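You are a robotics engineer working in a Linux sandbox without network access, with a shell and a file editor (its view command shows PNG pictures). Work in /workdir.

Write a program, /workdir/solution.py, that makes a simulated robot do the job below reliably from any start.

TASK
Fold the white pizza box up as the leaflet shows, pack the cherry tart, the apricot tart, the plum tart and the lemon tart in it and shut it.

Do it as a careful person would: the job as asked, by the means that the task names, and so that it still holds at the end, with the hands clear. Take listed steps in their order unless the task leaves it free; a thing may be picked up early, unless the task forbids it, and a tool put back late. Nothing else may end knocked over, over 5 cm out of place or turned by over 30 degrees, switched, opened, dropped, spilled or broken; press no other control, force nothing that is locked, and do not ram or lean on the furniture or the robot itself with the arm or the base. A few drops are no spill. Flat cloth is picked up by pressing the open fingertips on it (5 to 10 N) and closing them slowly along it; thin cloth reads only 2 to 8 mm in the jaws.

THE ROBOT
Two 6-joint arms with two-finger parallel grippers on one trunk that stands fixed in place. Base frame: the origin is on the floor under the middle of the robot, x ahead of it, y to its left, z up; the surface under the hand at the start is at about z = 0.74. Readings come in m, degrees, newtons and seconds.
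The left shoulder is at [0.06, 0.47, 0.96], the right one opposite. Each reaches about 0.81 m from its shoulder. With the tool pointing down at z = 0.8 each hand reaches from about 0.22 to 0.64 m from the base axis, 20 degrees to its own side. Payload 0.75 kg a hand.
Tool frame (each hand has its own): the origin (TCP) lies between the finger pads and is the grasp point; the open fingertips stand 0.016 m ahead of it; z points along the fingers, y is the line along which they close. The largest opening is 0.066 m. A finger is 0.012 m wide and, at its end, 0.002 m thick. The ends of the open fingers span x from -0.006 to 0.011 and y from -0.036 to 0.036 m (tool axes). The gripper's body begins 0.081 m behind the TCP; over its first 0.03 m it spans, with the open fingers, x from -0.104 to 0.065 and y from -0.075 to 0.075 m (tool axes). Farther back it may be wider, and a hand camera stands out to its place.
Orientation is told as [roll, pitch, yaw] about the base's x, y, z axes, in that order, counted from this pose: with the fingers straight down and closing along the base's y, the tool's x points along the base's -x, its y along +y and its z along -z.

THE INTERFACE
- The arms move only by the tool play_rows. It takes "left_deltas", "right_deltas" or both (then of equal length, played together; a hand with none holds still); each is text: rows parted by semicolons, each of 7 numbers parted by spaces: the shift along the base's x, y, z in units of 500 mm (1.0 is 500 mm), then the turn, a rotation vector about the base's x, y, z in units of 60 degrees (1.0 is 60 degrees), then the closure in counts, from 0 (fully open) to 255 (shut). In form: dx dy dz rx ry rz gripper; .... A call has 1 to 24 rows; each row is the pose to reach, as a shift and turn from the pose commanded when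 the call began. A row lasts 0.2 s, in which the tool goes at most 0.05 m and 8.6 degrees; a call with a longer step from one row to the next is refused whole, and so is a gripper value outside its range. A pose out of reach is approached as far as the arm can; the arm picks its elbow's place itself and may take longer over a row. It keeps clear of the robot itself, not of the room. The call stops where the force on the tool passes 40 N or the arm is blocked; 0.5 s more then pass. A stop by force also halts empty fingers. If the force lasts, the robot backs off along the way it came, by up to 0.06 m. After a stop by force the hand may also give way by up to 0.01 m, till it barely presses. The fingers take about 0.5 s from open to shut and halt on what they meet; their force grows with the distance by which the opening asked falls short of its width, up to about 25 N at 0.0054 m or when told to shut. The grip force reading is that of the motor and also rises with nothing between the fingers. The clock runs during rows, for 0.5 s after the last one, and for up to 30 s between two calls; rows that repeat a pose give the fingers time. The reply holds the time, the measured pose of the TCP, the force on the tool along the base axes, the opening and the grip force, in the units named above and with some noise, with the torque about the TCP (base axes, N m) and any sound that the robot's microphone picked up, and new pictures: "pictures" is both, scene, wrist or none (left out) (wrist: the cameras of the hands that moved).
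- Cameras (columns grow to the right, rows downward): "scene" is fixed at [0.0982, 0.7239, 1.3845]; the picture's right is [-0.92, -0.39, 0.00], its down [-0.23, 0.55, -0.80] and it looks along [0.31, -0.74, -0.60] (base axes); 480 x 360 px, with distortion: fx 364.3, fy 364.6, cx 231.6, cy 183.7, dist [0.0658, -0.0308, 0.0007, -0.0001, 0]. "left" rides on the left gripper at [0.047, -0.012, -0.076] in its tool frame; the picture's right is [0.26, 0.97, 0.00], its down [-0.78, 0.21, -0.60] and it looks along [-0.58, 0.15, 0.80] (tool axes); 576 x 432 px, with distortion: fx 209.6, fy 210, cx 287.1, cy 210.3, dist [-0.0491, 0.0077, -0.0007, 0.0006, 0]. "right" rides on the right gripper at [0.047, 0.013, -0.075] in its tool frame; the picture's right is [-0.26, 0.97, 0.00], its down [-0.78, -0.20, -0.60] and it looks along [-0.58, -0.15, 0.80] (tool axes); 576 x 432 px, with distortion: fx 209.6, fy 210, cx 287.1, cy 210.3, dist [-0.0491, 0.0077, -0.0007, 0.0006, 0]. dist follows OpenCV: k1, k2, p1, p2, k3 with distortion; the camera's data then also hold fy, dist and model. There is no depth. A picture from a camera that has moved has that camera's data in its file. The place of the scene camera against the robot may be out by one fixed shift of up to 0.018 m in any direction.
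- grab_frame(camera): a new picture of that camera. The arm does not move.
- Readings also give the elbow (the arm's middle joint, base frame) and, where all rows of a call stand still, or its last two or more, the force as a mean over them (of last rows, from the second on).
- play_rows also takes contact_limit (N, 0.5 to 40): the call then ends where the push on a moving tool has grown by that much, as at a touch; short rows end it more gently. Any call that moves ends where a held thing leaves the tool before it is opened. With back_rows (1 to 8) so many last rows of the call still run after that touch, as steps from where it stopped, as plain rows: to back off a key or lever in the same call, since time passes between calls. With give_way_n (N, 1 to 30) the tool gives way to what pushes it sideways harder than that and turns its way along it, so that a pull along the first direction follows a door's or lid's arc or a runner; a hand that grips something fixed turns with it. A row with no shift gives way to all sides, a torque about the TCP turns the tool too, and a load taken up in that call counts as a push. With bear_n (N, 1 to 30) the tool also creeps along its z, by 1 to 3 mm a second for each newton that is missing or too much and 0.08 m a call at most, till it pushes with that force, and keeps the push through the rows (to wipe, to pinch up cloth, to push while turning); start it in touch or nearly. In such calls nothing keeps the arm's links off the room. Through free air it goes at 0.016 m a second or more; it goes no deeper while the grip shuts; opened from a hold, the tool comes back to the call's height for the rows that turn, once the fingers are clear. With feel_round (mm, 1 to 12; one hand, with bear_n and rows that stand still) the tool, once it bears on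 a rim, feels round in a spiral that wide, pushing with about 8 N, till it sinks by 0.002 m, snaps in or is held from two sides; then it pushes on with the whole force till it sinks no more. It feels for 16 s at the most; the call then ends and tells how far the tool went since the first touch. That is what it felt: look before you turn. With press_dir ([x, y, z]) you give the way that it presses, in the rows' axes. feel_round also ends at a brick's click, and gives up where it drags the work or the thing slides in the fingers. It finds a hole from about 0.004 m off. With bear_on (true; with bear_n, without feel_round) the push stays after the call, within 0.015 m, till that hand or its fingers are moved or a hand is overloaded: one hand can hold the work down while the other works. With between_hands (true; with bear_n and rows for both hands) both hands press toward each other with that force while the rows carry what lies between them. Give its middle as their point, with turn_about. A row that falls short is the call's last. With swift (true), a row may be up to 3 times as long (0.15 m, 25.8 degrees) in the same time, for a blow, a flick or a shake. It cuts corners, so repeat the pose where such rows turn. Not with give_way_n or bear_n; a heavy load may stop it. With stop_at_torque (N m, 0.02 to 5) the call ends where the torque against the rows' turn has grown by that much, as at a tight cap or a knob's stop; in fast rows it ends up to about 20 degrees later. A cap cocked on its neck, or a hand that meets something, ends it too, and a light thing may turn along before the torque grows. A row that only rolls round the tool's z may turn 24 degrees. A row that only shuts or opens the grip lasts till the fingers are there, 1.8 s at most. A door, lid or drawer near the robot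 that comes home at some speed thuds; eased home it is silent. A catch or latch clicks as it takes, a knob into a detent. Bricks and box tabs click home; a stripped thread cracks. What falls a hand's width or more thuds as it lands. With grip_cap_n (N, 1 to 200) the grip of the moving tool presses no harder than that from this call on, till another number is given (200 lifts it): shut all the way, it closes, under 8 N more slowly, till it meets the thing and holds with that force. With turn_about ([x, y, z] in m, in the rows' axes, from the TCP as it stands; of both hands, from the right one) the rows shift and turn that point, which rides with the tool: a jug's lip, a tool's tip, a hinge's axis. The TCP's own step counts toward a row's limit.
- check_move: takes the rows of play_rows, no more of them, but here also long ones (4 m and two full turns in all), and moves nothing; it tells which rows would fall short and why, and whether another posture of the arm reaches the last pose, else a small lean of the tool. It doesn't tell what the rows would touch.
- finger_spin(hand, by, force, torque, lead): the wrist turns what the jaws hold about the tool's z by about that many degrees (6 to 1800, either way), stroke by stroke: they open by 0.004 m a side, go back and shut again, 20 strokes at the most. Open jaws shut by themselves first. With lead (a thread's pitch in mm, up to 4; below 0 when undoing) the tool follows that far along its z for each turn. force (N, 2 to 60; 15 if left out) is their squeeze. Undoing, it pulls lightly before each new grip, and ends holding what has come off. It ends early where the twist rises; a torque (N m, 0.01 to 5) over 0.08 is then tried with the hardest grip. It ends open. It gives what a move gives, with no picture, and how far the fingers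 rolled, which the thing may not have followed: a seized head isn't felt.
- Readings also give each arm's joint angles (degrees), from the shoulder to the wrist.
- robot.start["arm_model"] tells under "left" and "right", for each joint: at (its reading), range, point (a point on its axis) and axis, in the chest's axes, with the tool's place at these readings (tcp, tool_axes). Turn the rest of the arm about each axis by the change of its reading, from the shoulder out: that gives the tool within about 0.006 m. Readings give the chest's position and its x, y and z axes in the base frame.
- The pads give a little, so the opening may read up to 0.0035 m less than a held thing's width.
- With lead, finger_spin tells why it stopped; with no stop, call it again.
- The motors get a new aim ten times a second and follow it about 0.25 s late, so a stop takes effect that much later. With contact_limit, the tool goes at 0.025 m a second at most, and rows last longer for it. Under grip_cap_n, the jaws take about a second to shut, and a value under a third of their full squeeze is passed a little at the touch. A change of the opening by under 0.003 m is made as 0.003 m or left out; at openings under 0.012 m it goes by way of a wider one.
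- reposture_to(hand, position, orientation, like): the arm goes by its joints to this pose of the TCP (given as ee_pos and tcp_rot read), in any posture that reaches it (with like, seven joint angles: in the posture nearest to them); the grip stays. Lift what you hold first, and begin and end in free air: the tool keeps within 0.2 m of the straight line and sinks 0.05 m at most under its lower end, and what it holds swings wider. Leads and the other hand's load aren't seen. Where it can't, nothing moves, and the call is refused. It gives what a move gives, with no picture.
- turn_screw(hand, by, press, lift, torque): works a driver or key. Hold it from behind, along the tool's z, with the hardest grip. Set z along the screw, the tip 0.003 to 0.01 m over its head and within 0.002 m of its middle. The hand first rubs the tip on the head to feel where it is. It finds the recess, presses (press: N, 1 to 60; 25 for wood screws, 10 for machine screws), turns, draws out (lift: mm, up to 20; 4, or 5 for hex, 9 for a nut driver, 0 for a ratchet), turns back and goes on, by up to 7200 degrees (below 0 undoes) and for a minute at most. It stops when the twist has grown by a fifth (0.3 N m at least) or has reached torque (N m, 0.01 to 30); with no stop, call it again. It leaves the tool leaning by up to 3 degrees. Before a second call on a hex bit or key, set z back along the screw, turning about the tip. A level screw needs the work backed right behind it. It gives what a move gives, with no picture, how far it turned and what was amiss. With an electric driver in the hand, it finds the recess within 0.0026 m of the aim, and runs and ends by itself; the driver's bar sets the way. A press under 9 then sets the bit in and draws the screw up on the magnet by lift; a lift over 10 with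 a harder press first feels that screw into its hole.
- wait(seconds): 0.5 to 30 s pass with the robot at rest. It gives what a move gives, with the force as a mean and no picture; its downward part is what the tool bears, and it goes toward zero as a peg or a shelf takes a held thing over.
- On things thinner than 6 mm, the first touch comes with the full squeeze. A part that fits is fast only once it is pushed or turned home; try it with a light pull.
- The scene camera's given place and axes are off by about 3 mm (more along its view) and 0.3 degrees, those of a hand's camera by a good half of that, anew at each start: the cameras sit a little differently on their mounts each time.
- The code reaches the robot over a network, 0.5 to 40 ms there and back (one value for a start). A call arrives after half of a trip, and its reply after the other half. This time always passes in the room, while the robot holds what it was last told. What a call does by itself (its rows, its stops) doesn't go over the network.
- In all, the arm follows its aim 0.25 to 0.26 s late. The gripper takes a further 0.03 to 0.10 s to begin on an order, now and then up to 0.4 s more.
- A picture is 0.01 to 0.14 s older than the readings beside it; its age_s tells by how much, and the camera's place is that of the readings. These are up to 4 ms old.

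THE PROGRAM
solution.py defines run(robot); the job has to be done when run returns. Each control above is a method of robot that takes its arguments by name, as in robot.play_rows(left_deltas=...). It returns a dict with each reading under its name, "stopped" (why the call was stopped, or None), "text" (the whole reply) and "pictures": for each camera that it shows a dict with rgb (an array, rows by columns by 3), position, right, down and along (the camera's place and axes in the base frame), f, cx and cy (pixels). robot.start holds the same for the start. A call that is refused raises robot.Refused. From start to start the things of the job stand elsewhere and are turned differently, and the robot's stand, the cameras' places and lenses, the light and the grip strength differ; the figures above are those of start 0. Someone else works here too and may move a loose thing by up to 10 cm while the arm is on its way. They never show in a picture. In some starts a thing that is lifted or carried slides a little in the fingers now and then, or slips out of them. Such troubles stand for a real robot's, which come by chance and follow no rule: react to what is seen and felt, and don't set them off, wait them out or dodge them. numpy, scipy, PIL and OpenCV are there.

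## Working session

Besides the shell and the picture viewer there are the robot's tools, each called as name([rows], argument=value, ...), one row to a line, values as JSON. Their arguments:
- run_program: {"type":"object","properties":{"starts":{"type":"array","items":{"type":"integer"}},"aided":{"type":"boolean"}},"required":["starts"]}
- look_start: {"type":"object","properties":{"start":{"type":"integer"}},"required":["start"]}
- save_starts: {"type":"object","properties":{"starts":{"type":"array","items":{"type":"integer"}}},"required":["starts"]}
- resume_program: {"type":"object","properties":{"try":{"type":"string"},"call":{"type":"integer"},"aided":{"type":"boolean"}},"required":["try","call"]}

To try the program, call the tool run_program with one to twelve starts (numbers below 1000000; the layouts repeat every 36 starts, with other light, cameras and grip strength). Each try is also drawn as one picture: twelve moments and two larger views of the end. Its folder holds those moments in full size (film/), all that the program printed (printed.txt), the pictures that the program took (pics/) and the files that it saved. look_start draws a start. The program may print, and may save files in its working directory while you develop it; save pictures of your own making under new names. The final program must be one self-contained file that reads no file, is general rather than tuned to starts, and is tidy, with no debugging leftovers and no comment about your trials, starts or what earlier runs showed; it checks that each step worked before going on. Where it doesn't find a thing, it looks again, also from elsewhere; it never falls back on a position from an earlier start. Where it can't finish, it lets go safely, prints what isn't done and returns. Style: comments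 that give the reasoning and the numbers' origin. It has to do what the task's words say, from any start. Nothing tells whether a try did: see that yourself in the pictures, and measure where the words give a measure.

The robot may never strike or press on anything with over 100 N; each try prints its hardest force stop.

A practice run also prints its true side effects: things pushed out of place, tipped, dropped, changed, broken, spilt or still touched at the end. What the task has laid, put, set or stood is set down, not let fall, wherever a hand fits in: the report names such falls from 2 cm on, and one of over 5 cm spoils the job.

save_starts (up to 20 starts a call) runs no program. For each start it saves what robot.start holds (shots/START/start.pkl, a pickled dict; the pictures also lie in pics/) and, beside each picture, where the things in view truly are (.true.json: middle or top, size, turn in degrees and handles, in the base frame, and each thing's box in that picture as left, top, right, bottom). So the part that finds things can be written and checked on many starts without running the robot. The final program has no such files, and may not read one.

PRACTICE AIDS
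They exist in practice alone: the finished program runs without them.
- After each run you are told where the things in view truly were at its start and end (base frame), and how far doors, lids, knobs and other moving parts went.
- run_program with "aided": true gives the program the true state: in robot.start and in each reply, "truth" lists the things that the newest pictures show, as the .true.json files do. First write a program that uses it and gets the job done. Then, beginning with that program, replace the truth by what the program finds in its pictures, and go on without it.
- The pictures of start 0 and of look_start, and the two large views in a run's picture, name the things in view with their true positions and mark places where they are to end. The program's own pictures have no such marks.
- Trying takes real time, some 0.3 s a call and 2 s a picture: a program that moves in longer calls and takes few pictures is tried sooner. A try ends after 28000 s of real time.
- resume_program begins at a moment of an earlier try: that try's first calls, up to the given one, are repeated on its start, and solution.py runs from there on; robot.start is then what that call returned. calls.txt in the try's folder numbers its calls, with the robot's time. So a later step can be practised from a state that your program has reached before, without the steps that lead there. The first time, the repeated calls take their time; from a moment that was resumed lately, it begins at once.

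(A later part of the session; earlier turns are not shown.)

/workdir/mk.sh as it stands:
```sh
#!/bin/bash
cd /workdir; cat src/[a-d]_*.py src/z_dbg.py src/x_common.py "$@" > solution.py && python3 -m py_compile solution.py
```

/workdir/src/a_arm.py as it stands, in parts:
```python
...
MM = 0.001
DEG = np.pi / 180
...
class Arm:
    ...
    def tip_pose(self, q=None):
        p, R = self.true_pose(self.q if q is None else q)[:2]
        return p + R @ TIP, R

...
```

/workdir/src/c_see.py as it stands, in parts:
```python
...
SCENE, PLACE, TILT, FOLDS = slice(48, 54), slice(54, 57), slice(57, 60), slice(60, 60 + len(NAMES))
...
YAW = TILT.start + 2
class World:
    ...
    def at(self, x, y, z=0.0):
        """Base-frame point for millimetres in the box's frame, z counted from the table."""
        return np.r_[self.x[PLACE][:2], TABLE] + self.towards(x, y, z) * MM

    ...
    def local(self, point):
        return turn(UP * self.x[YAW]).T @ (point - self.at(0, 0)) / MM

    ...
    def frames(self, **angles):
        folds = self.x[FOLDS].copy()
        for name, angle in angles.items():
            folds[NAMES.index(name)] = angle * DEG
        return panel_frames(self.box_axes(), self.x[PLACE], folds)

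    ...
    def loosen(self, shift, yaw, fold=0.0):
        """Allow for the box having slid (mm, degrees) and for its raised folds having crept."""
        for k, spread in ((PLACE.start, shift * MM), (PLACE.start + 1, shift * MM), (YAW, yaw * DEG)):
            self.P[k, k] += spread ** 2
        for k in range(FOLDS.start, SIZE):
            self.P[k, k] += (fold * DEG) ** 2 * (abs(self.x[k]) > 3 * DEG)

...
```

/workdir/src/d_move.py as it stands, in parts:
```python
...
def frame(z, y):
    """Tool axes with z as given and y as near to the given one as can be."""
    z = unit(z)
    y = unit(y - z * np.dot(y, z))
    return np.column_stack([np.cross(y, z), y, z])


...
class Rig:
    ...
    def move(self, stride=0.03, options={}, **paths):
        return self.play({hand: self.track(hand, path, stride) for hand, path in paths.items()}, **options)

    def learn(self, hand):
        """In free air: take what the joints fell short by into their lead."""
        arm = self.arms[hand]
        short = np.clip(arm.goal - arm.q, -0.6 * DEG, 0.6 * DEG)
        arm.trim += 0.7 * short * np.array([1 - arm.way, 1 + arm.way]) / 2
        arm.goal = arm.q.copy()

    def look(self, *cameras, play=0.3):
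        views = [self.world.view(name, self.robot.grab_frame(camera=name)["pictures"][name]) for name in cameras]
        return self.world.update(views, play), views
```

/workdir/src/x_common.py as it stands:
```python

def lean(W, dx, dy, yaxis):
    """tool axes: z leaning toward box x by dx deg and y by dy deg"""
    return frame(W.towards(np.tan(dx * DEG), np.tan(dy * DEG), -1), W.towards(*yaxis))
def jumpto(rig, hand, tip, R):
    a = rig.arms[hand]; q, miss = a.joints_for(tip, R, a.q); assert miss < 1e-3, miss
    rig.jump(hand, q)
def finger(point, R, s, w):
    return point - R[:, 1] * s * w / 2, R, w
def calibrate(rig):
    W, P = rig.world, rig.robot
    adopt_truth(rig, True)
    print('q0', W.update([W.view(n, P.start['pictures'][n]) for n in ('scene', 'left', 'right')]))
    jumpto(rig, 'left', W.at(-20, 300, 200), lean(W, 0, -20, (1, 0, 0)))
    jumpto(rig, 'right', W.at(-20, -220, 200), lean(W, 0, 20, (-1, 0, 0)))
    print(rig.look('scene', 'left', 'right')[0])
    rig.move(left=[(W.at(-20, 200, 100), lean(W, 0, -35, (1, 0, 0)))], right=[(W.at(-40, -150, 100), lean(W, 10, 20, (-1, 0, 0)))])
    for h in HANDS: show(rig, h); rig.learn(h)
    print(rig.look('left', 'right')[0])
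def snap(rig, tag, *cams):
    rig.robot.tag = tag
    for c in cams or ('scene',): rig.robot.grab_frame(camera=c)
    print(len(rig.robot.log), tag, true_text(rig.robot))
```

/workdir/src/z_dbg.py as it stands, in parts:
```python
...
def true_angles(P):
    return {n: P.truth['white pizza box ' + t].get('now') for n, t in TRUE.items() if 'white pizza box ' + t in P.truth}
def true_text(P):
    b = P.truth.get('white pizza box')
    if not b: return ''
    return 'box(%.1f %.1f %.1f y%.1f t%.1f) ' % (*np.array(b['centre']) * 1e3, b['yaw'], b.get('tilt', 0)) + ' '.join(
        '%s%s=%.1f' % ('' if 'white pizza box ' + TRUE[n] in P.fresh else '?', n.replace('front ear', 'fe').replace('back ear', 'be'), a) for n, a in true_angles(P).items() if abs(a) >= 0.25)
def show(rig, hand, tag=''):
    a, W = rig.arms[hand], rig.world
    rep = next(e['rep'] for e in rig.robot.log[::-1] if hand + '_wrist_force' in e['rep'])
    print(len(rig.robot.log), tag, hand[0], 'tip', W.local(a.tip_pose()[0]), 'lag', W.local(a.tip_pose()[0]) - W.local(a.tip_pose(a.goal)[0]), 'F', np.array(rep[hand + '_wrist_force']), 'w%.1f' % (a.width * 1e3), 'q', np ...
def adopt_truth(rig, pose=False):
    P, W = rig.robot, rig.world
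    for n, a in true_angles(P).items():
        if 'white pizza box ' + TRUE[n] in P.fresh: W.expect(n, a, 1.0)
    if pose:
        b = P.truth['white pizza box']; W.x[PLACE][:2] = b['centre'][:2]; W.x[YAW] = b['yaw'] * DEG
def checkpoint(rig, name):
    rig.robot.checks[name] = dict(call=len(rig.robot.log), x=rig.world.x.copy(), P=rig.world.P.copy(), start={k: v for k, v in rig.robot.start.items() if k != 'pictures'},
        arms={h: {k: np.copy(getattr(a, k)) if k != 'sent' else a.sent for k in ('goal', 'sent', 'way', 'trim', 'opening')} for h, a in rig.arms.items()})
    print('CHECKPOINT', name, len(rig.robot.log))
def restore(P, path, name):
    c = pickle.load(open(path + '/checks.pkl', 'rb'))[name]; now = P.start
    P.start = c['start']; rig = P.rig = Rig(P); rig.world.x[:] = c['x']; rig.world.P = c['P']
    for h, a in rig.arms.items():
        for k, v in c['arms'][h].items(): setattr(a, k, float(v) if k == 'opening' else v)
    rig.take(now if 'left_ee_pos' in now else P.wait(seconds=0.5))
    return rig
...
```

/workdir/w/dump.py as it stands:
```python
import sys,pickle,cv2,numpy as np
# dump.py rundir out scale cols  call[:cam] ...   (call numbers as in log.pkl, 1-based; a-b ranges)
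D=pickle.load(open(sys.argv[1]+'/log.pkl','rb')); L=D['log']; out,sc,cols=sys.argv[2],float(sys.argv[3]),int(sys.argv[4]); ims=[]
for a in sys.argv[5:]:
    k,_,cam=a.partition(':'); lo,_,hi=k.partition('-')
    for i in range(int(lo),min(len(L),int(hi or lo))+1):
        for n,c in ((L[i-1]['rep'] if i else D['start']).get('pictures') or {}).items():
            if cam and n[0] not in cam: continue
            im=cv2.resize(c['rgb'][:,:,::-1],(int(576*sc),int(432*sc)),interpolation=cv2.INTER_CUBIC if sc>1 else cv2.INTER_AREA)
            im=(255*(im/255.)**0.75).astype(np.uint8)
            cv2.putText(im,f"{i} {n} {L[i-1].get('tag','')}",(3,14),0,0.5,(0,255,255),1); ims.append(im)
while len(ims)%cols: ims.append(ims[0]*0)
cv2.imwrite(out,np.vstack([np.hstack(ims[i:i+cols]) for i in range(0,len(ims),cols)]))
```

```bash
cd /workdir
cat >> src/x_common.py <<'EOF'
def panel_pose(W, name, x, y, zdir, ysign, **angles):
    """tip at flat-blank point (x,y) of a panel, tool z along flat direction zdir, closing along the panel normal"""
    R, t = W.frames(**angles)[name]
    return R @ np.array([x, y, 0]) * MM + t, frame(R @ np.r_[zdir, 0], R[:, 2] * ysign)
EOF
cat > src/e9.py <<'EOF'
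def experiment(P):
    rig = restore(P, '/workdir/runs/017_start22', 'side'); W = rig.world
    RL = lean(W, 0, -38, (1, 0, 0)); RL2 = lean(W, -15, -35, (1, 0, 0))
    rig.move(stride=.02, left=[(W.at(-40, 44, 25), RL, 0), (W.at(-60, -35, 20), RL2, 0)], right=[(W.at(-140, -170, 90), lean(W, 0, 32, (0, 1, 0)), .03)]); rig.learn('right'); rig.learn('left')
    rig.move(stride=.005, left=[(W.at(-60, -33, -7), RL2, 0)]); show(rig, 'left')
    P.grab_frame(camera='right'); adopt_truth(rig); W.loosen(5, 2); print(rig.look('right')[0], W.x[PLACE] * 1e3, W.x[YAW] / DEG, true_text(P))
    g = lambda d, th, w: (*panel_pose(W, 'front ear-', -126, -93.2 - d, (0, 1), 1, **{'side-': th, 'front ear-': 58}), w)
    rig.move(stride=.015, right=[g(75, 0, .026), g(16, 0, .026)]); show(rig, 'right'); snap(rig, 'around', 'right')
    rig.move(right=[g(16, 0, 0)] * 3); show(rig, 'right'); snap(rig, 'grip', 'right')
    checkpoint(rig, 'grip')
    for th in (10, 20, 30, 45, 60, 75):
        rig.move(stride=.004, right=[g(16, th, 0)]); show(rig, 'right', th); snap(rig, f'arc{th}', 'right')
    show(rig, 'left')
    rig.move(stride=.004, right=[g(16, 50, 0), g(16, 30, 0)]); show(rig, 'right', th); snap(rig, f'back', 'right')
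    rig.move(right=[g(16, 30, .026)] * 3 + [g(80, 30, .026)]); snap(rig, 'released', 'right', 'scene')
    checkpoint(rig, 'side')
EOF
./mk.sh src/e9.py; tail -3 runs/017_start22/calls.txt
```

```text
45 41.1 s play_rows
46 41.1 s grab_frame
47 41.1 s grab_frame
```

resume_program(try="017_start22", call=47, aided=true)

```text
start 22: the program ran to its end; ended at 54 s after 19 calls; force stops 1, the hardest at 40 N; side effects: tart box is still touched; tart box left front ear is still touched; tart box inner is still touched; picture: runs/018_start22/film.png
truly, at the start (base frame, m): white pizza box middle [0.433, -0.051, 0.741], turned 6.0 degrees; cherry tart middle [0.504, 0.412, 0.751], turned 147.0 degrees; white pizza box inside top [0.433, -0.05, 0.743], turned 6.0 degrees; apricot tart middle [0.319, -0.343, 0.751], turned 64.0 degrees; plum tart middle [0.359, 0.401, 0.751], turned -90.0 degrees; lemon tart middle [0.466, -0.283, 0.751], turned 17.0 degrees; white pizza box left front ear middle [0.332, -0.186, 0.741], turned to -0.0 degrees (shut 90.0, open 0.0); white pizza box left side middle [0.318, -0.064, 0.741], turned to 0.0 degrees (shut 90.0, open 0.0); white pizza box front wall middle [0.446, -0.171, 0.741], turned to -0.0 degrees (shut 90.0, open 0.0); white pizza box wall top middle [0.449, -0.199, 0.741], turned to -0.0 degrees (shut 90.0, open 0.0); white pizza box lid middle [0.407, 0.183, 0.741], turned to 0.0 degrees (shut 90.0, open 0.0); white pizza box left lid wing middle [0.302, 0.175, 0.741], turned to 0.0 degrees (shut 90.0, open 0.0); white pizza box inner wall middle [0.452, -0.225, 0.741], turned to 0.0 degrees (shut 90.0, open 0.0); white pizza box lid flap middle [0.395, 0.294, 0.741], turned to 0.0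 degrees (shut 90.0, open 0.0); white pizza box left back ear middle [0.305, 0.055, 0.741], turned to 0.0 degrees (shut 90.0, open 0.0); white pizza box back wall middle [0.42, 0.069, 0.741], turned to -0.0 degrees (shut 90.0, open 0.0)
truly, at the end (base frame, m): white pizza box middle [0.443, -0.059, 0.749], turned 4.0 degrees; cherry tart middle [0.504, 0.412, 0.751], turned 147.0 degrees; white pizza box inside top [0.443, -0.057, 0.75], turned 4.0 degrees; apricot tart middle [0.319, -0.343, 0.751], turned 64.0 degrees; plum tart middle [0.359, 0.401, 0.751], turned -90.0 degrees; lemon tart middle [0.466, -0.283, 0.751], turned 17.0 degrees; white pizza box left front ear middle [0.369, -0.171, 0.789], turned to 59.5 degrees (shut 90.0, open 0.0); white pizza box left side middle [0.339, -0.066, 0.77], turned to 57.5 degrees (shut 90.0, open 0.0); white pizza box front wall middle [0.452, -0.178, 0.749], turned to -16.6 degrees (shut 90.0, open 0.0); white pizza box wall top middle [0.454, -0.205, 0.743], turned to 5.8 degrees (shut 90.0, open 0.0); white pizza box inner wall middle [0.456, -0.232, 0.742], turned to 7.6 degrees (shut 90.0, open 0.0); white pizza box left back ear middle [0.33, 0.054, 0.763], turned to 0.4 degrees (shut 90.0, open 0.0); white pizza box back wall middle [0.433, 0.061, 0.743], turned to 2.5 degrees (shut 90.0, open 0.0); white pizza box right side middle [0.558, -0.05, 0.748], turned to 0.1 degrees (shut 90.0, open 0.0); white pizza box right front ear middle [0.568, -0.172, 0.755], turned to 0.1 degrees (shut 90.0, open 0.0); white pizza box right back ear middle [0.549, 0.07, 0.742], turned to 1.6 degrees (shut 90.0, open 0.0)
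truly, parts that move: white pizza box left front ear turns from 90 (shut) to 0 (open) degrees: -0 at the start, -0 to 107.6 on the way, 59.5 at the end; white pizza box left side turns from 90 (shut) to 0 (open) degrees: 0 at the start, 0 to 57.5 on the way, 57.5 at the end; white pizza box front wall turns from 90 (shut) to 0 (open) degrees: -0 at the start, -16.7 to 0.1 on the way, -16.6 at the end; white pizza box wall top turns from 90 (shut) to 0 (open) degrees: -0 at the start, -0 to 5.8 on the way, 5.8 at the end; white pizza box lid turns from 90 (shut) to 0 (open) degrees: 0 at the start, -0.1 to 0 on the way, -0.1 at the end; white pizza box left lid wing turns from 90 (shut) to 0 (open) degrees: 0 at the start, 0 to 0 on the way, 0 at the end; white pizza box inner wall turns from 90 (shut) to 0 (open) degrees: 0 at the start, 0 to 7.6 on the way, 7.6 at the end; white pizza box lid flap turns from 90 (shut) to 0 (open) degrees: 0 at the start, 0 to 0 on the way, 0 at the end
```

```bash
cd /workdir && d=$(ls -d runs/* | tail -1); echo $d; grep -v '^ ' $d/out.txt | cut -c1-200; python3 w/dump.py $d w/a.png 0.6 4 1-40
```

```text
runs/018_start22
2  l tip [-58.7 -39.2   7.3] lag [ 1.3 -6.2 14.3] F [-11.2  17.6  14.6] w0.0 q [ 52.  62.  53.  40.  47. -58.]
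0.7551404403103966 [433.3 -54.3 741.4] 4.545761203421492 box(440.0 -57.0 741.0 y4.0 t0.0) be+=1.0 side-=0.5 fe-=57.9 be-=0.3
5  r tip [-124.8 -102.5   14.1] lag [ 1.2 -0.9 -0.9] F [-6.3 -5.7  6.3] w26.0 q [ 36.  27. 125.  67.  28. -35.]
6 around box(440.0 -57.0 741.0 y4.0 t0.0) be+=1.0 side-=0.5 fe-=57.9 be-=0.3
7  r tip [-124.2 -101.2   13.9] lag [ 1.8  0.5 -1. ] F [-1.9 -6.7  9.8] w1.9 q [ 37.  27. 124.  67.  28. -34.]
8 grip box(440.0 -57.0 741.0 y4.0 t0.0) be+=0.9 side-=0.3 fe-=58.7 be-=0.3
CHECKPOINT grip 8
9 10 r tip [-122.3 -101.7   18.7] lag [ 0.9 -0.  -2.1] F [-9.1 -7.5  3.8] w1.9 q [ 34.  29. 118.  54.  38. -18.]
10 arc10 box(440.0 -57.0 741.0 y4.0 t0.0) be+=0.9 side-=8.9 fe-=58.7 be-=0.3
11 20 r tip [-119.4 -101.9   23.2] lag [-0.1 -0.2 -2.8] F [-10.   -5.2   2.9] w1.9 q [ 32.  33. 111.  47.  50.  -9.]
12 arc20 box(440.0 -57.0 741.0 y4.0 t0.0) be+=0.9 side-=17.3 fe-=58.6 be-=0.3
13 30 r tip [-115.4 -102.2   27.6] lag [-0.8 -0.5 -2.8] F [-11.8  -4.9   3.9] w1.9 q [ 30.  38. 103.  44.  61.  -1.]
14 arc30 box(440.0 -57.0 741.0 y4.0 t0.0) be+=0.9 side-=27.0 fe-=58.7 be-=0.3
15 45 r tip [-108.  -102.4   32.7] lag [-1.7 -0.7 -2.7] F [-11.7  -6.    3.3] w1.9 q [27. 47. 91. 43. 77.  8.]
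16 arc45 box(440.0 -57.0 741.0 y4.0 t0.0) be+=0.9 side-=41.3 fe-=58.6 be-=0.3
17 60 r tip [ -96.9 -102.6   45.5] lag [ 0.1 -0.9  7.5] F [-23.8 -10.9  22.8] w2.1 q [26. 55. 77. 43. 93. 19.]
18 arc60 box(441.0 -59.0 746.0 y5.0 t3.0) front=-13.5 top=3.9 inner=6.8 back=2.9 be+=2.7 side-=56.3 fe-=59.8 be-=0.3
19 STOPPED stopped in row 2 (right hand): the force on the tool passed its limit at 40 N (the readings are from after the stop); the commanded pose is now the measured one
Traceback (most recent call last):
<run_path>.Halted: stopped in row 2 (right hand): the force on the tool passed its limit at 40 N (the readings are from after the stop); the commanded pose is now the measured one
```

```bash
cd /workdir && python3 - <<'EOF'
import pickle
L=pickle.load(open('/workdir/runs/018_start22/log.pkl','rb'))['log']
for i,e in enumerate(L,1):
    if 'right_moment' in e['rep']: print(i,e['rep']['right_moment'],e['rep']['right_wrist_force'],e['state']['arms']['right']['way'].round(1))
EOF
cat > src/e10.py <<'EOF'
def experiment(P):
    rig = restore(P, '/workdir/runs/018_start22', 'grip'); W = rig.world
    g = lambda d, th, w: (*panel_pose(W, 'front ear-', -126, -93.2 - d, (0, 1), 1, **{'side-': th, 'front ear-': 58}), w)
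    rig.move(stride=.004, right=[g(16, th, 0) for th in (15, 30, 40, 48)]); snap(rig, 'lifted', 'right')
    rig.move(stride=.004, right=[g(16, 30, 0), g(16, 20, 0)])
    rig.move(right=[g(16, 20, .026)] * 3 + [g(80, 20, .026)]); snap(rig, 'released', 'right')
    RL2 = lean(W, -15, -35, (1, 0, 0)); RL = lean(W, 0, -35, (1, 0, 0)); RR = lean(W, 0, 10, (-1, 0, 0))
    rig.move(left=[(W.at(-60, -35, 30), RL2, 0), (W.at(0, 200, 150), RL, 0)], right=[(W.at(-130, -100, 110), RR, 0), (W.at(-133, 0, 60), RR, 0)])
    checkpoint(rig, 'side')
    for z in (35, 25, 18, 14, 10, 6):
        rig.move(stride=.004, right=[(W.at(-133, 0, z), RR, 0)]); P.wait(seconds=1); show(rig, 'right', z); snap(rig, f'z{z}', 'right')
    rig.move(stride=.004, right=[(W.at(-133, 0, 40), RR, 0)]); snap(rig, 'released', 'right')
EOF
./mk.sh src/e10.py
```

```text
1 [-0.03, -0.38, -0.19] [-1.7, 0.8, -8.9] [-1. -1. -1. -1.  1.  1.]
2 [-0.05, -0.29, -0.19] [-0.6, 0.6, -8.9] [-1. -1. -1. -1.  1.  1.]
5 [0.16, 0.27, 0.22] [-6.3, -5.7, 6.3] [ 1.  1. -1.  1. -1. -1.]
7 [-0.09, 0.16, 0.16] [-1.9, -6.7, 9.8] [ 1.  1. -1.  1. -1. -1.]
9 [-0.09, -0.49, -0.27] [-9.1, -7.5, 3.8] [-1.  1. -1. -1.  1.  1.]
11 [-0.02, -0.53, -0.2] [-10.0, -5.2, 2.9] [-1.  1. -1. -1.  1.  1.]
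13 [0.01, -0.5, -0.21] [-11.8, -4.9, 3.9] [-1.  1. -1. -1.  1.  1.]
15 [-0.08, -0.66, -0.02] [-11.7, -6.0, 3.3] [-1.   1.  -1.  -0.8  1.   1. ]
17 [-2.43, -4.67, -0.95] [-23.8, -10.9, 22.8] [-1.  1. -1.  1.  1.  1.]
19 [-0.75, -1.17, -0.28] [9.4, 5.3, 1.8] [-1.  1. -1.  1.  1.  1.]
```

resume_program(try="018_start22", call=55, aided=true)

```text
start 22: the program ran to its end; ended at 77 s after 26 calls; force stops 0; side effects: none; picture: runs/019_start22/film.png
truly, at the start (base frame, m): white pizza box middle [0.433, -0.051, 0.741], turned 6.0 degrees; cherry tart middle [0.504, 0.412, 0.751], turned 147.0 degrees; white pizza box inside top [0.433, -0.05, 0.743], turned 6.0 degrees; apricot tart middle [0.319, -0.343, 0.751], turned 64.0 degrees; plum tart middle [0.359, 0.401, 0.751], turned -90.0 degrees; lemon tart middle [0.466, -0.283, 0.751], turned 17.0 degrees; white pizza box left front ear middle [0.332, -0.186, 0.741], turned to -0.0 degrees (shut 90.0, open 0.0); white pizza box left side middle [0.318, -0.064, 0.741], turned to 0.0 degrees (shut 90.0, open 0.0); white pizza box front wall middle [0.446, -0.171, 0.741], turned to -0.0 degrees (shut 90.0, open 0.0); white pizza box wall top middle [0.449, -0.199, 0.741], turned to -0.0 degrees (shut 90.0, open 0.0); white pizza box lid middle [0.407, 0.183, 0.741], turned to 0.0 degrees (shut 90.0, open 0.0); white pizza box left lid wing middle [0.302, 0.175, 0.741], turned to 0.0 degrees (shut 90.0, open 0.0); white pizza box inner wall middle [0.452, -0.225, 0.741], turned to 0.0 degrees (shut 90.0, open 0.0); white pizza box lid flap middle [0.395, 0.294, 0.741], turned to 0.0 degrees (shut 90.0, open 0.0); white pizza box left back ear middle [0.305, 0.055, 0.741], turned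 to 0.0 degrees (shut 90.0, open 0.0); white pizza box back wall middle [0.42, 0.069, 0.741], turned to -0.0 degrees (shut 90.0, open 0.0)
truly, at the end (base frame, m): white pizza box middle [0.438, -0.058, 0.741], turned 5.0 degrees; cherry tart middle [0.504, 0.412, 0.751], turned 147.0 degrees; white pizza box inside top [0.438, -0.056, 0.743], turned 5.0 degrees; apricot tart middle [0.319, -0.343, 0.751], turned 64.0 degrees; plum tart middle [0.359, 0.401, 0.751], turned -90.0 degrees; lemon tart middle [0.466, -0.283, 0.751], turned 17.0 degrees; white pizza box left side middle [0.324, -0.067, 0.747], turned to 13.5 degrees (shut 90.0, open 0.0); white pizza box left front ear middle [0.338, -0.175, 0.771], turned to 58.0 degrees (shut 90.0, open 0.0); white pizza box left back ear middle [0.314, 0.053, 0.747], turned to 0.3 degrees (shut 90.0, open 0.0); white pizza box lid middle [0.419, 0.178, 0.741], turned to 0.0 degrees (shut 90.0, open 0.0); white pizza box back wall middle [0.429, 0.062, 0.741], turned to -0.0 degrees (shut 90.0, open 0.0); white pizza box front wall middle [0.448, -0.178, 0.742], turned to 0.0 degrees (shut 90.0, open 0.0); white pizza box left lid wing middle [0.314, 0.172, 0.742], turned to 0.3 degrees (shut 90.0, open 0.0); white pizza box right lid wing middle [0.524, 0.189, 0.741], turned to 0.0 degrees (shut 90.0, open 0.0); white pizza box wall top middle [0.45, -0.206, 0.742], turned to -0.0 degrees (shut 90.0, open 0.0); white pizza box lid flap middle [0.41, 0.288, 0.742], turned to 0.0 degrees (shut 90.0, open 0.0)
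truly, parts that move: white pizza box left front ear turns from 90 (shut) to 0 (open) degrees: -0 at the start, -0 to 58.8 on the way, 58 at the end; white pizza box left side turns from 90 (shut) to 0 (open) degrees: 0 at the start, 0 to 44.7 on the way, 13.5 at the end; white pizza box front wall turns from 90 (shut) to 0 (open) degrees: -0 at the start, -0 to 0.1 on the way, 0 at the end; white pizza box wall top turns from 90 (shut) to 0 (open) degrees: -0 at the start, -0 to -0 on the way, -0 at the end; white pizza box lid turns from 90 (shut) to 0 (open) degrees: 0 at the start, -0.1 to 0 on the way, 0 at the end; white pizza box left lid wing turns from 90 (shut) to 0 (open) degrees: 0 at the start, 0 to 0.3 on the way, 0.3 at the end; white pizza box inner wall turns from 90 (shut) to 0 (open) degrees: 0 at the start, 0 to 0 on the way, -0 at the end; white pizza box lid flap turns from 90 (shut) to 0 (open) degrees: 0 at the start, 0 to 0 on the way, 0 at the end
```

```bash
cd /workdir && d=$(ls -d runs/* | tail -1); echo $d; grep -v '^ ' $d/out.txt | cut -c1-200; python3 w/dump.py $d w/a.png 0.6 4 1-40
```

```text
runs/019_start22
2 lifted box(440.0 -57.0 741.0 y4.0 t0.0) be+=0.9 side-=44.7 fe-=58.7 be-=0.3
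5 released box(440.0 -58.0 741.0 y4.0 t0.0) be+=0.9 side-=17.0 fe-=58.1 be-=0.3
CHECKPOINT side 6
8 35 r tip [-133.1   -0.5   33.8] lag [-0.1 -0.5 -1.2] F [1.  1.  4.9] w0.0 q [ 58.  33.  97.   6.  41. -45.]
9 z35 box(440.0 -58.0 741.0 y4.0 t0.0) ?be+=0.9 side-=17.0 fe-=58.1 be-=0.3
11 25 r tip [-134.2   -1.9   22.7] lag [-1.2 -1.9 -2.3] F [-2.1 -5.5  4.4] w0.0 q [ 58.  34.  97.   6.  40. -45.]
12 z25 box(440.0 -58.0 741.0 y4.0 t0.0) ?be+=0.9 side-=17.0 fe-=58.1 be-=0.3
14 18 r tip [-133.1   -0.2   17. ] lag [-0.1 -0.2 -1. ] F [1.2 0.5 5.9] w0.0 q [ 58.  35.  97.   6.  39. -46.]
15 z18 box(440.0 -58.0 741.0 y4.0 t0.0) ?be+=0.9 side-=16.6 fe-=58.1 be-=0.3
17 14 r tip [-134.    -0.5   13.6] lag [-1.  -0.5 -0.4] F [ 0.  -2.4  6. ] w0.0 q [ 58.  36.  97.   6.  39. -46.]
18 z14 box(440.0 -58.0 741.0 y4.0 t0.0) ?be+=0.9 side-=12.8 fe-=58.1 be-=0.3
20 10 r tip [-133.9   -0.1   10.3] lag [-0.9 -0.   0.3] F [-0.4 -2.   6.6] w0.0 q [ 58.  36.  97.   6.  39. -46.]
21 z10 box(440.0 -58.0 742.0 y4.0 t0.0) ?be+=0.9 side-=8.8 fe-=58.0 be-=0.3
23 6 r tip [-133.7    0.4    6.8] lag [-0.7  0.4  0.8] F [0.9 0.3 6.4] w0.0 q [ 58.  36.  97.   6.  38. -46.]
24 z6 box(440.0 -58.0 747.0 y4.0 t3.0) back=1.2 ?be+=0.9 side-=7.9 fe-=58.0 be-=0.3
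26 released box(438.0 -58.0 741.0 y5.0 t0.0) ?be+=0.9 side-=13.5 fe-=58.0 be-=0.3 wing-=0.3
```

```bash
cd /workdir
cat > src/e11.py <<'EOF'
def experiment(P):
    rig = restore(P, '/workdir/runs/008_start22', 'down'); W = rig.world
    RL = lean(W, -5, -30, (1, 0, 0)); y = 20
    rig.move(stride=.01, left=[(W.at(0, 78, 20), RL, 0), (W.at(10, 30, 20), RL, 0)], right=[finger(W.at(-150, -40, 20), lean(W, 10, 15, (-1, 0, 0)), 1, .066)]); rig.learn('right'); rig.learn('left')
    rig.move(stride=.005, left=[(W.at(10, 33, -12), RL, 0)]); show(rig, 'left')
    for dx, w, s, depth, stride in ((6, .066, 1, 4, .001), (6, .066, 1, 10, .001), (14, .066, 1, 4, .001), (14, .066, 1, 10, .001), (25, .066, 1, 10, .001), (25, 0, 0, 10, .001), (-2, .03, 2, 10, .001)):
        RR = lean(W, dx, 0, (-1, 0, 0)) if s != 2 else lean(W, 25, 0, (0, 1, 0))
        if s == 2: w = 0; s = 0; off = -5
        else: off = -2 * (w == 0)
        f = lambda x, z: finger(W.at(x + off, y, z), RR, s, w)
        rig.move(stride=.015, right=[f(-150, 30), f(-147, 12)]); rig.learn('right')
        W.loosen(4, 1); q = rig.look('right')[0]
        rig.move(stride=.004, right=[f(-143, -2.5)]); p, R = rig.arms['right'].tip_pose(); z0 = W.local(p + R[:, 1] * w / 2 * s)[2]
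        rig.move(stride=.004, right=[f(-139.5 + depth, z0 - 1)], left=[(W.at(10 - depth * .8, 33, -12), RL, 0)]); print('---', dx, w, depth, 'z0 %.1f q %.2f' % (z0, q)); show(rig, 'right', 'push')
        out = []
        for z in (3, 6, 9, 12, 16):
            rig.move(stride=stride, right=[f(-139.5 + depth + z * z / 96, z0 + z)]); P.grab_frame(camera='right'); a = rig.arms['right']; p, R = a.tip_pose(); c = W.local(p + R[:, 1] * w / 2 * s)
            out.append('%.1f (x%.1f z%.1f)' % (true_angles(P)['side-'], c[0], c[2] - z0))
        print(out, true_text(P)[:30])
        rig.move(stride=.01, right=[f(-150, 25)], left=[(W.at(10, 33, -12), RL, 0)])
EOF
./mk.sh src/e11.py
```

```text
(no output)
```

resume_program(try="008_start22", call=15, aided=true)

```text
start 22: the program ran to its end; ended at 106 s after 107 calls; force stops 0; side effects: tart box is still touched; picture: runs/020_start22/film.png
truly, at the start (base frame, m): white pizza box middle [0.433, -0.051, 0.741], turned 6.0 degrees; cherry tart middle [0.504, 0.412, 0.751], turned 147.0 degrees; white pizza box inside top [0.433, -0.05, 0.743], turned 6.0 degrees; apricot tart middle [0.319, -0.343, 0.751], turned 64.0 degrees; plum tart middle [0.359, 0.401, 0.751], turned -90.0 degrees; lemon tart middle [0.466, -0.283, 0.751], turned 17.0 degrees; white pizza box left front ear middle [0.332, -0.186, 0.741], turned to -0.0 degrees (shut 90.0, open 0.0); white pizza box left side middle [0.318, -0.064, 0.741], turned to 0.0 degrees (shut 90.0, open 0.0); white pizza box front wall middle [0.446, -0.171, 0.741], turned to -0.0 degrees (shut 90.0, open 0.0); white pizza box wall top middle [0.449, -0.199, 0.741], turned to -0.0 degrees (shut 90.0, open 0.0); white pizza box lid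 middle [0.407, 0.183, 0.741], turned to 0.0 degrees (shut 90.0, open 0.0); white pizza box left lid wing middle [0.302, 0.175, 0.741], turned to 0.0 degrees (shut 90.0, open 0.0); white pizza box inner wall middle [0.452, -0.225, 0.741], turned to 0.0 degrees (shut 90.0, open 0.0); white pizza box lid flap middle [0.395, 0.294, 0.741], turned to 0.0 degrees (shut 90.0, open 0.0); white pizza box left back ear middle [0.305, 0.055, 0.741], turned to 0.0 degrees (shut 90.0, open 0.0); white pizza box back wall middle [0.42, 0.069, 0.741], turned to -0.0 degrees (shut 90.0, open 0.0)
truly, at the end (base frame, m): white pizza box middle [0.471, -0.069, 0.741], turned 7.0 degrees; cherry tart middle [0.504, 0.412, 0.751], turned 147.0 degrees; white pizza box inside top [0.471, -0.067, 0.743], turned 7.0 degrees; apricot tart middle [0.319, -0.343, 0.751], turned 64.0 degrees; plum tart middle [0.359, 0.401, 0.751], turned -90.0 degrees; lemon tart middle [0.471, -0.293, 0.751], turned 14.0 degrees; white pizza box left side middle [0.357, -0.083, 0.742], turned to 0.1 degrees (shut 90.0, open 0.0); white pizza box back wall middle [0.457, 0.051, 0.741], turned to 0.1 degrees (shut 90.0, open 0.0); white pizza box left back ear middle [0.343, 0.037, 0.742], turned to 0.2 degrees (shut 90.0, open 0.0); white pizza box right side middle [0.586, -0.055, 0.742], turned to 0.2 degrees (shut 90.0, open 0.0); white pizza box right back ear middle [0.572, 0.064, 0.742], turned to 0.2 degrees (shut 90.0, open 0.0); white pizza box left front ear middle [0.371, -0.204, 0.742], turned to 0.1 degrees (shut 90.0, open 0.0); white pizza box front wall middle [0.486, -0.189, 0.742], turned to 0.0 degrees (shut 90.0, open 0.0); white pizza box wall top middle [0.489, -0.216, 0.742], turned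 to 0.0 degrees (shut 90.0, open 0.0); white pizza box lid middle [0.444, 0.166, 0.742], turned to -0.1 degrees (shut 90.0, open 0.0); white pizza box right front ear middle [0.601, -0.177, 0.742], turned to -0.0 degrees (shut 90.0, open 0.0)
truly, parts that move: white pizza box left front ear turns from 90 (shut) to 0 (open) degrees: -0 at the start, -0 to 0.1 on the way, 0.1 at the end; white pizza box left side turns from 90 (shut) to 0 (open) degrees: 0 at the start, 0 to 5.3 on the way, 0.1 at the end; white pizza box front wall turns from 90 (shut) to 0 (open) degrees: -0 at the start, -0 to 0.2 on the way, 0 at the end; white pizza box wall top turns from 90 (shut) to 0 (open) degrees: -0 at the start, -0 to -0 on the way, 0 at the end; white pizza box lid turns from 90 (shut) to 0 (open) degrees: 0 at the start, -0.1 to 0 on the way, -0.1 at the end; white pizza box left lid wing turns from 90 (shut) to 0 (open) degrees: 0 at the start, 0 to 0 on the way, 0 at the end; white pizza box inner wall turns from 90 (shut) to 0 (open) degrees: 0 at the start, 0 to 0 on the way, 0 at the end; white pizza box lid flap turns from 90 (shut) to 0 (open) degrees: 0 at the start, 0 to 0 on the way, 0 at the end
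```

```bash
cd /workdir && d=$(ls -d runs/* | tail -1); echo $d; grep -v '^ ' $d/out.txt | cut -c1-200
```

```text
runs/020_start22
2  l tip [ 9.5 27.2  6.4] lag [-0.5 -5.8 18.4] F [-12.2  14.1  20. ] w0.0 q [ 45.  56.  64.  33.  43. -60.]
--- 6 0.066 4 z0 -1.3 q 0.62
6 push r tip [-105.7   21.2    1.8] lag [-3.   1.3  0.6] F [-11.  -15.8   6. ] w66.0 q [ 62.  44.  82. -10.  50. -34.]
['1.5 (x-137.7 z2.8)', '1.3 (x-134.2 z7.8)', '1.3 (x-133.6 z10.5)', '1.3 (x-133.4 z12.5)', '1.3 (x-132.4 z17.6)'] box(439.0 -59.0 741.0 y6.0 t0.
--- 6 0.066 10 z0 -1.1 q 0.54
21 push r tip [-105.9   23.9    1.7] lag [-9.3  4.   0.4] F [-16.2 -19.2   7.7] w66.0 q [ 61.  45.  80.  -9.  51. -35.]
['4.0 (x-135.4 z2.4)', '5.3 (x-134.5 z3.8)', '0.7 (x-129.3 z10.6)', '0.7 (x-126.9 z13.0)', '0.7 (x-125.0 z17.9)'] box(446.0 -59.0 741.0 y6.0 t0.
--- 14 0.066 4 z0 -0.4 q 0.79
36 push r tip [-106.3   20.7    7.2] lag [-2.8  0.8  0.6] F [ -8.8 -14.3   5.5] w66.0 q [ 64.  42.  87. -20.  44. -25.]
['0.7 (x-136.0 z3.7)', '0.7 (x-135.6 z6.8)', '0.7 (x-135.0 z10.5)', '0.7 (x-134.5 z13.1)', '0.7 (x-133.9 z16.8)'] box(452.0 -63.0 741.0 y7.0 t0.
--- 14 0.066 10 z0 -0.7 q 0.80
51 push r tip [-105.6   22.4    7. ] lag [-8.1  2.4  0.8] F [-14.8 -17.8   9.6] w66.0 q [ 63.  42.  86. -19.  44. -27.]
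['1.4 (x-137.2 z0.9)', '2.6 (x-136.9 z1.8)', '4.1 (x-136.8 z3.9)', '0.9 (x-129.0 z13.6)', '0.9 (x-128.2 z16.2)'] box(454.0 -64.0 741.0 y6.0 t0.
--- 25 0.066 10 z0 0.0 q 0.90
66 push r tip [-109.4   23.3   13.7] lag [-9.8  3.4  0.7] F [-12.6 -15.3  10.1] w66.0 q [ 67.  40.  93. -37.  38.  -8.]
['1.7 (x-138.7 z0.9)', '2.2 (x-137.9 z1.7)', '1.2 (x-130.4 z8.8)', '1.2 (x-129.2 z12.1)', '1.2 (x-127.9 z14.9)'] box(458.0 -65.0 741.0 y7.0 t0.
--- 25 0 10 z0 -0.6 q 0.97
81 push r tip [-140.1   23.1   -0.6] lag [-8.6  3.1  1. ] F [-13.8 -16.6  11.5] w0.0 q [ 69.  39.  97. -41.  36.  -2.]
['0.8 (x-139.2 z0.3)', '2.9 (x-138.8 z2.0)', '1.2 (x-131.2 z9.9)', '1.2 (x-129.6 z12.6)', '1.2 (x-128.8 z15.3)'] box(465.0 -67.0 741.0 y7.0 t0.
--- -2 0 10 z0 1.0 q 0.65
96 push r tip [-141.1   22.2    0.9] lag [-6.6  2.2  0.9] F [-10.8 -15.6   7.4] w0.0 q [ 68.  39.  97. -40.  36.  86.]
['-0.0 (x-133.7 z3.6)', '-0.0 (x-133.0 z5.9)', '-0.0 (x-133.1 z9.3)', '0.0 (x-133.1 z13.2)', '0.0 (x-131.9 z16.2)'] box(469.0 -67.0 741.0 y7.0 t0.
```

```bash
cd /workdir; ls src w runs | head -100; wc -l src/*.py; cat mk.sh
```

```text
runs:
003_start0
004_start0
005_start0
005_start14
005_start18
006_start0
007_start1
007_start2
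008_start22
009_start22
010_start22
011_start22
012_start22
013_start22
014_start22
015_start22
016_start22
017_start22
018_start22
019_start22
020_start22

src:
a_arm.py
b_box.py
c_see.py
d_move.py
e1.py
e10.py
e11.py
e2.py
e3.py
e4.py
e5.py
e6.py
e7.py
e8.py
e9.py
lib0.py
x_common.py
z_dbg.py

w:
a.png
b.png
cal.pkl
cam.py
crop.py
dbgview.py
dump.py
err.py
err2.py
fing.py
fit0.py
fit1.py
geo.py
lag.py
lag2.py
left.png
o.txt
rect.py
right.png
s0_left.png
s0_right.png
s0_scene.png
s14_scene.png
s18_scene.png
scenes0.png
scenes1.png
scenes2.png
stiff.py
stiff2.py
t1.py
tile.py
tips.py
  139 src/a_arm.py
  123 src/b_box.py
  291 src/c_see.py
  110 src/d_move.py
   24 src/e1.py
   12 src/e10.py
   20 src/e11.py
   22 src/e2.py
   14 src/e3.py
   17 src/e4.py
   15 src/e5.py
   15 src/e6.py
   17 src/e7.py
   21 src/e8.py
   16 src/e9.py
   59 src/lib0.py
   27 src/x_common.py
   64 src/z_dbg.py
 1006 total
#!/bin/bash
cd /workdir; cat src/[a-d]_*.py src/z_dbg.py src/x_common.py "$@" > solution.py && python3 -m py_compile solution.py
```

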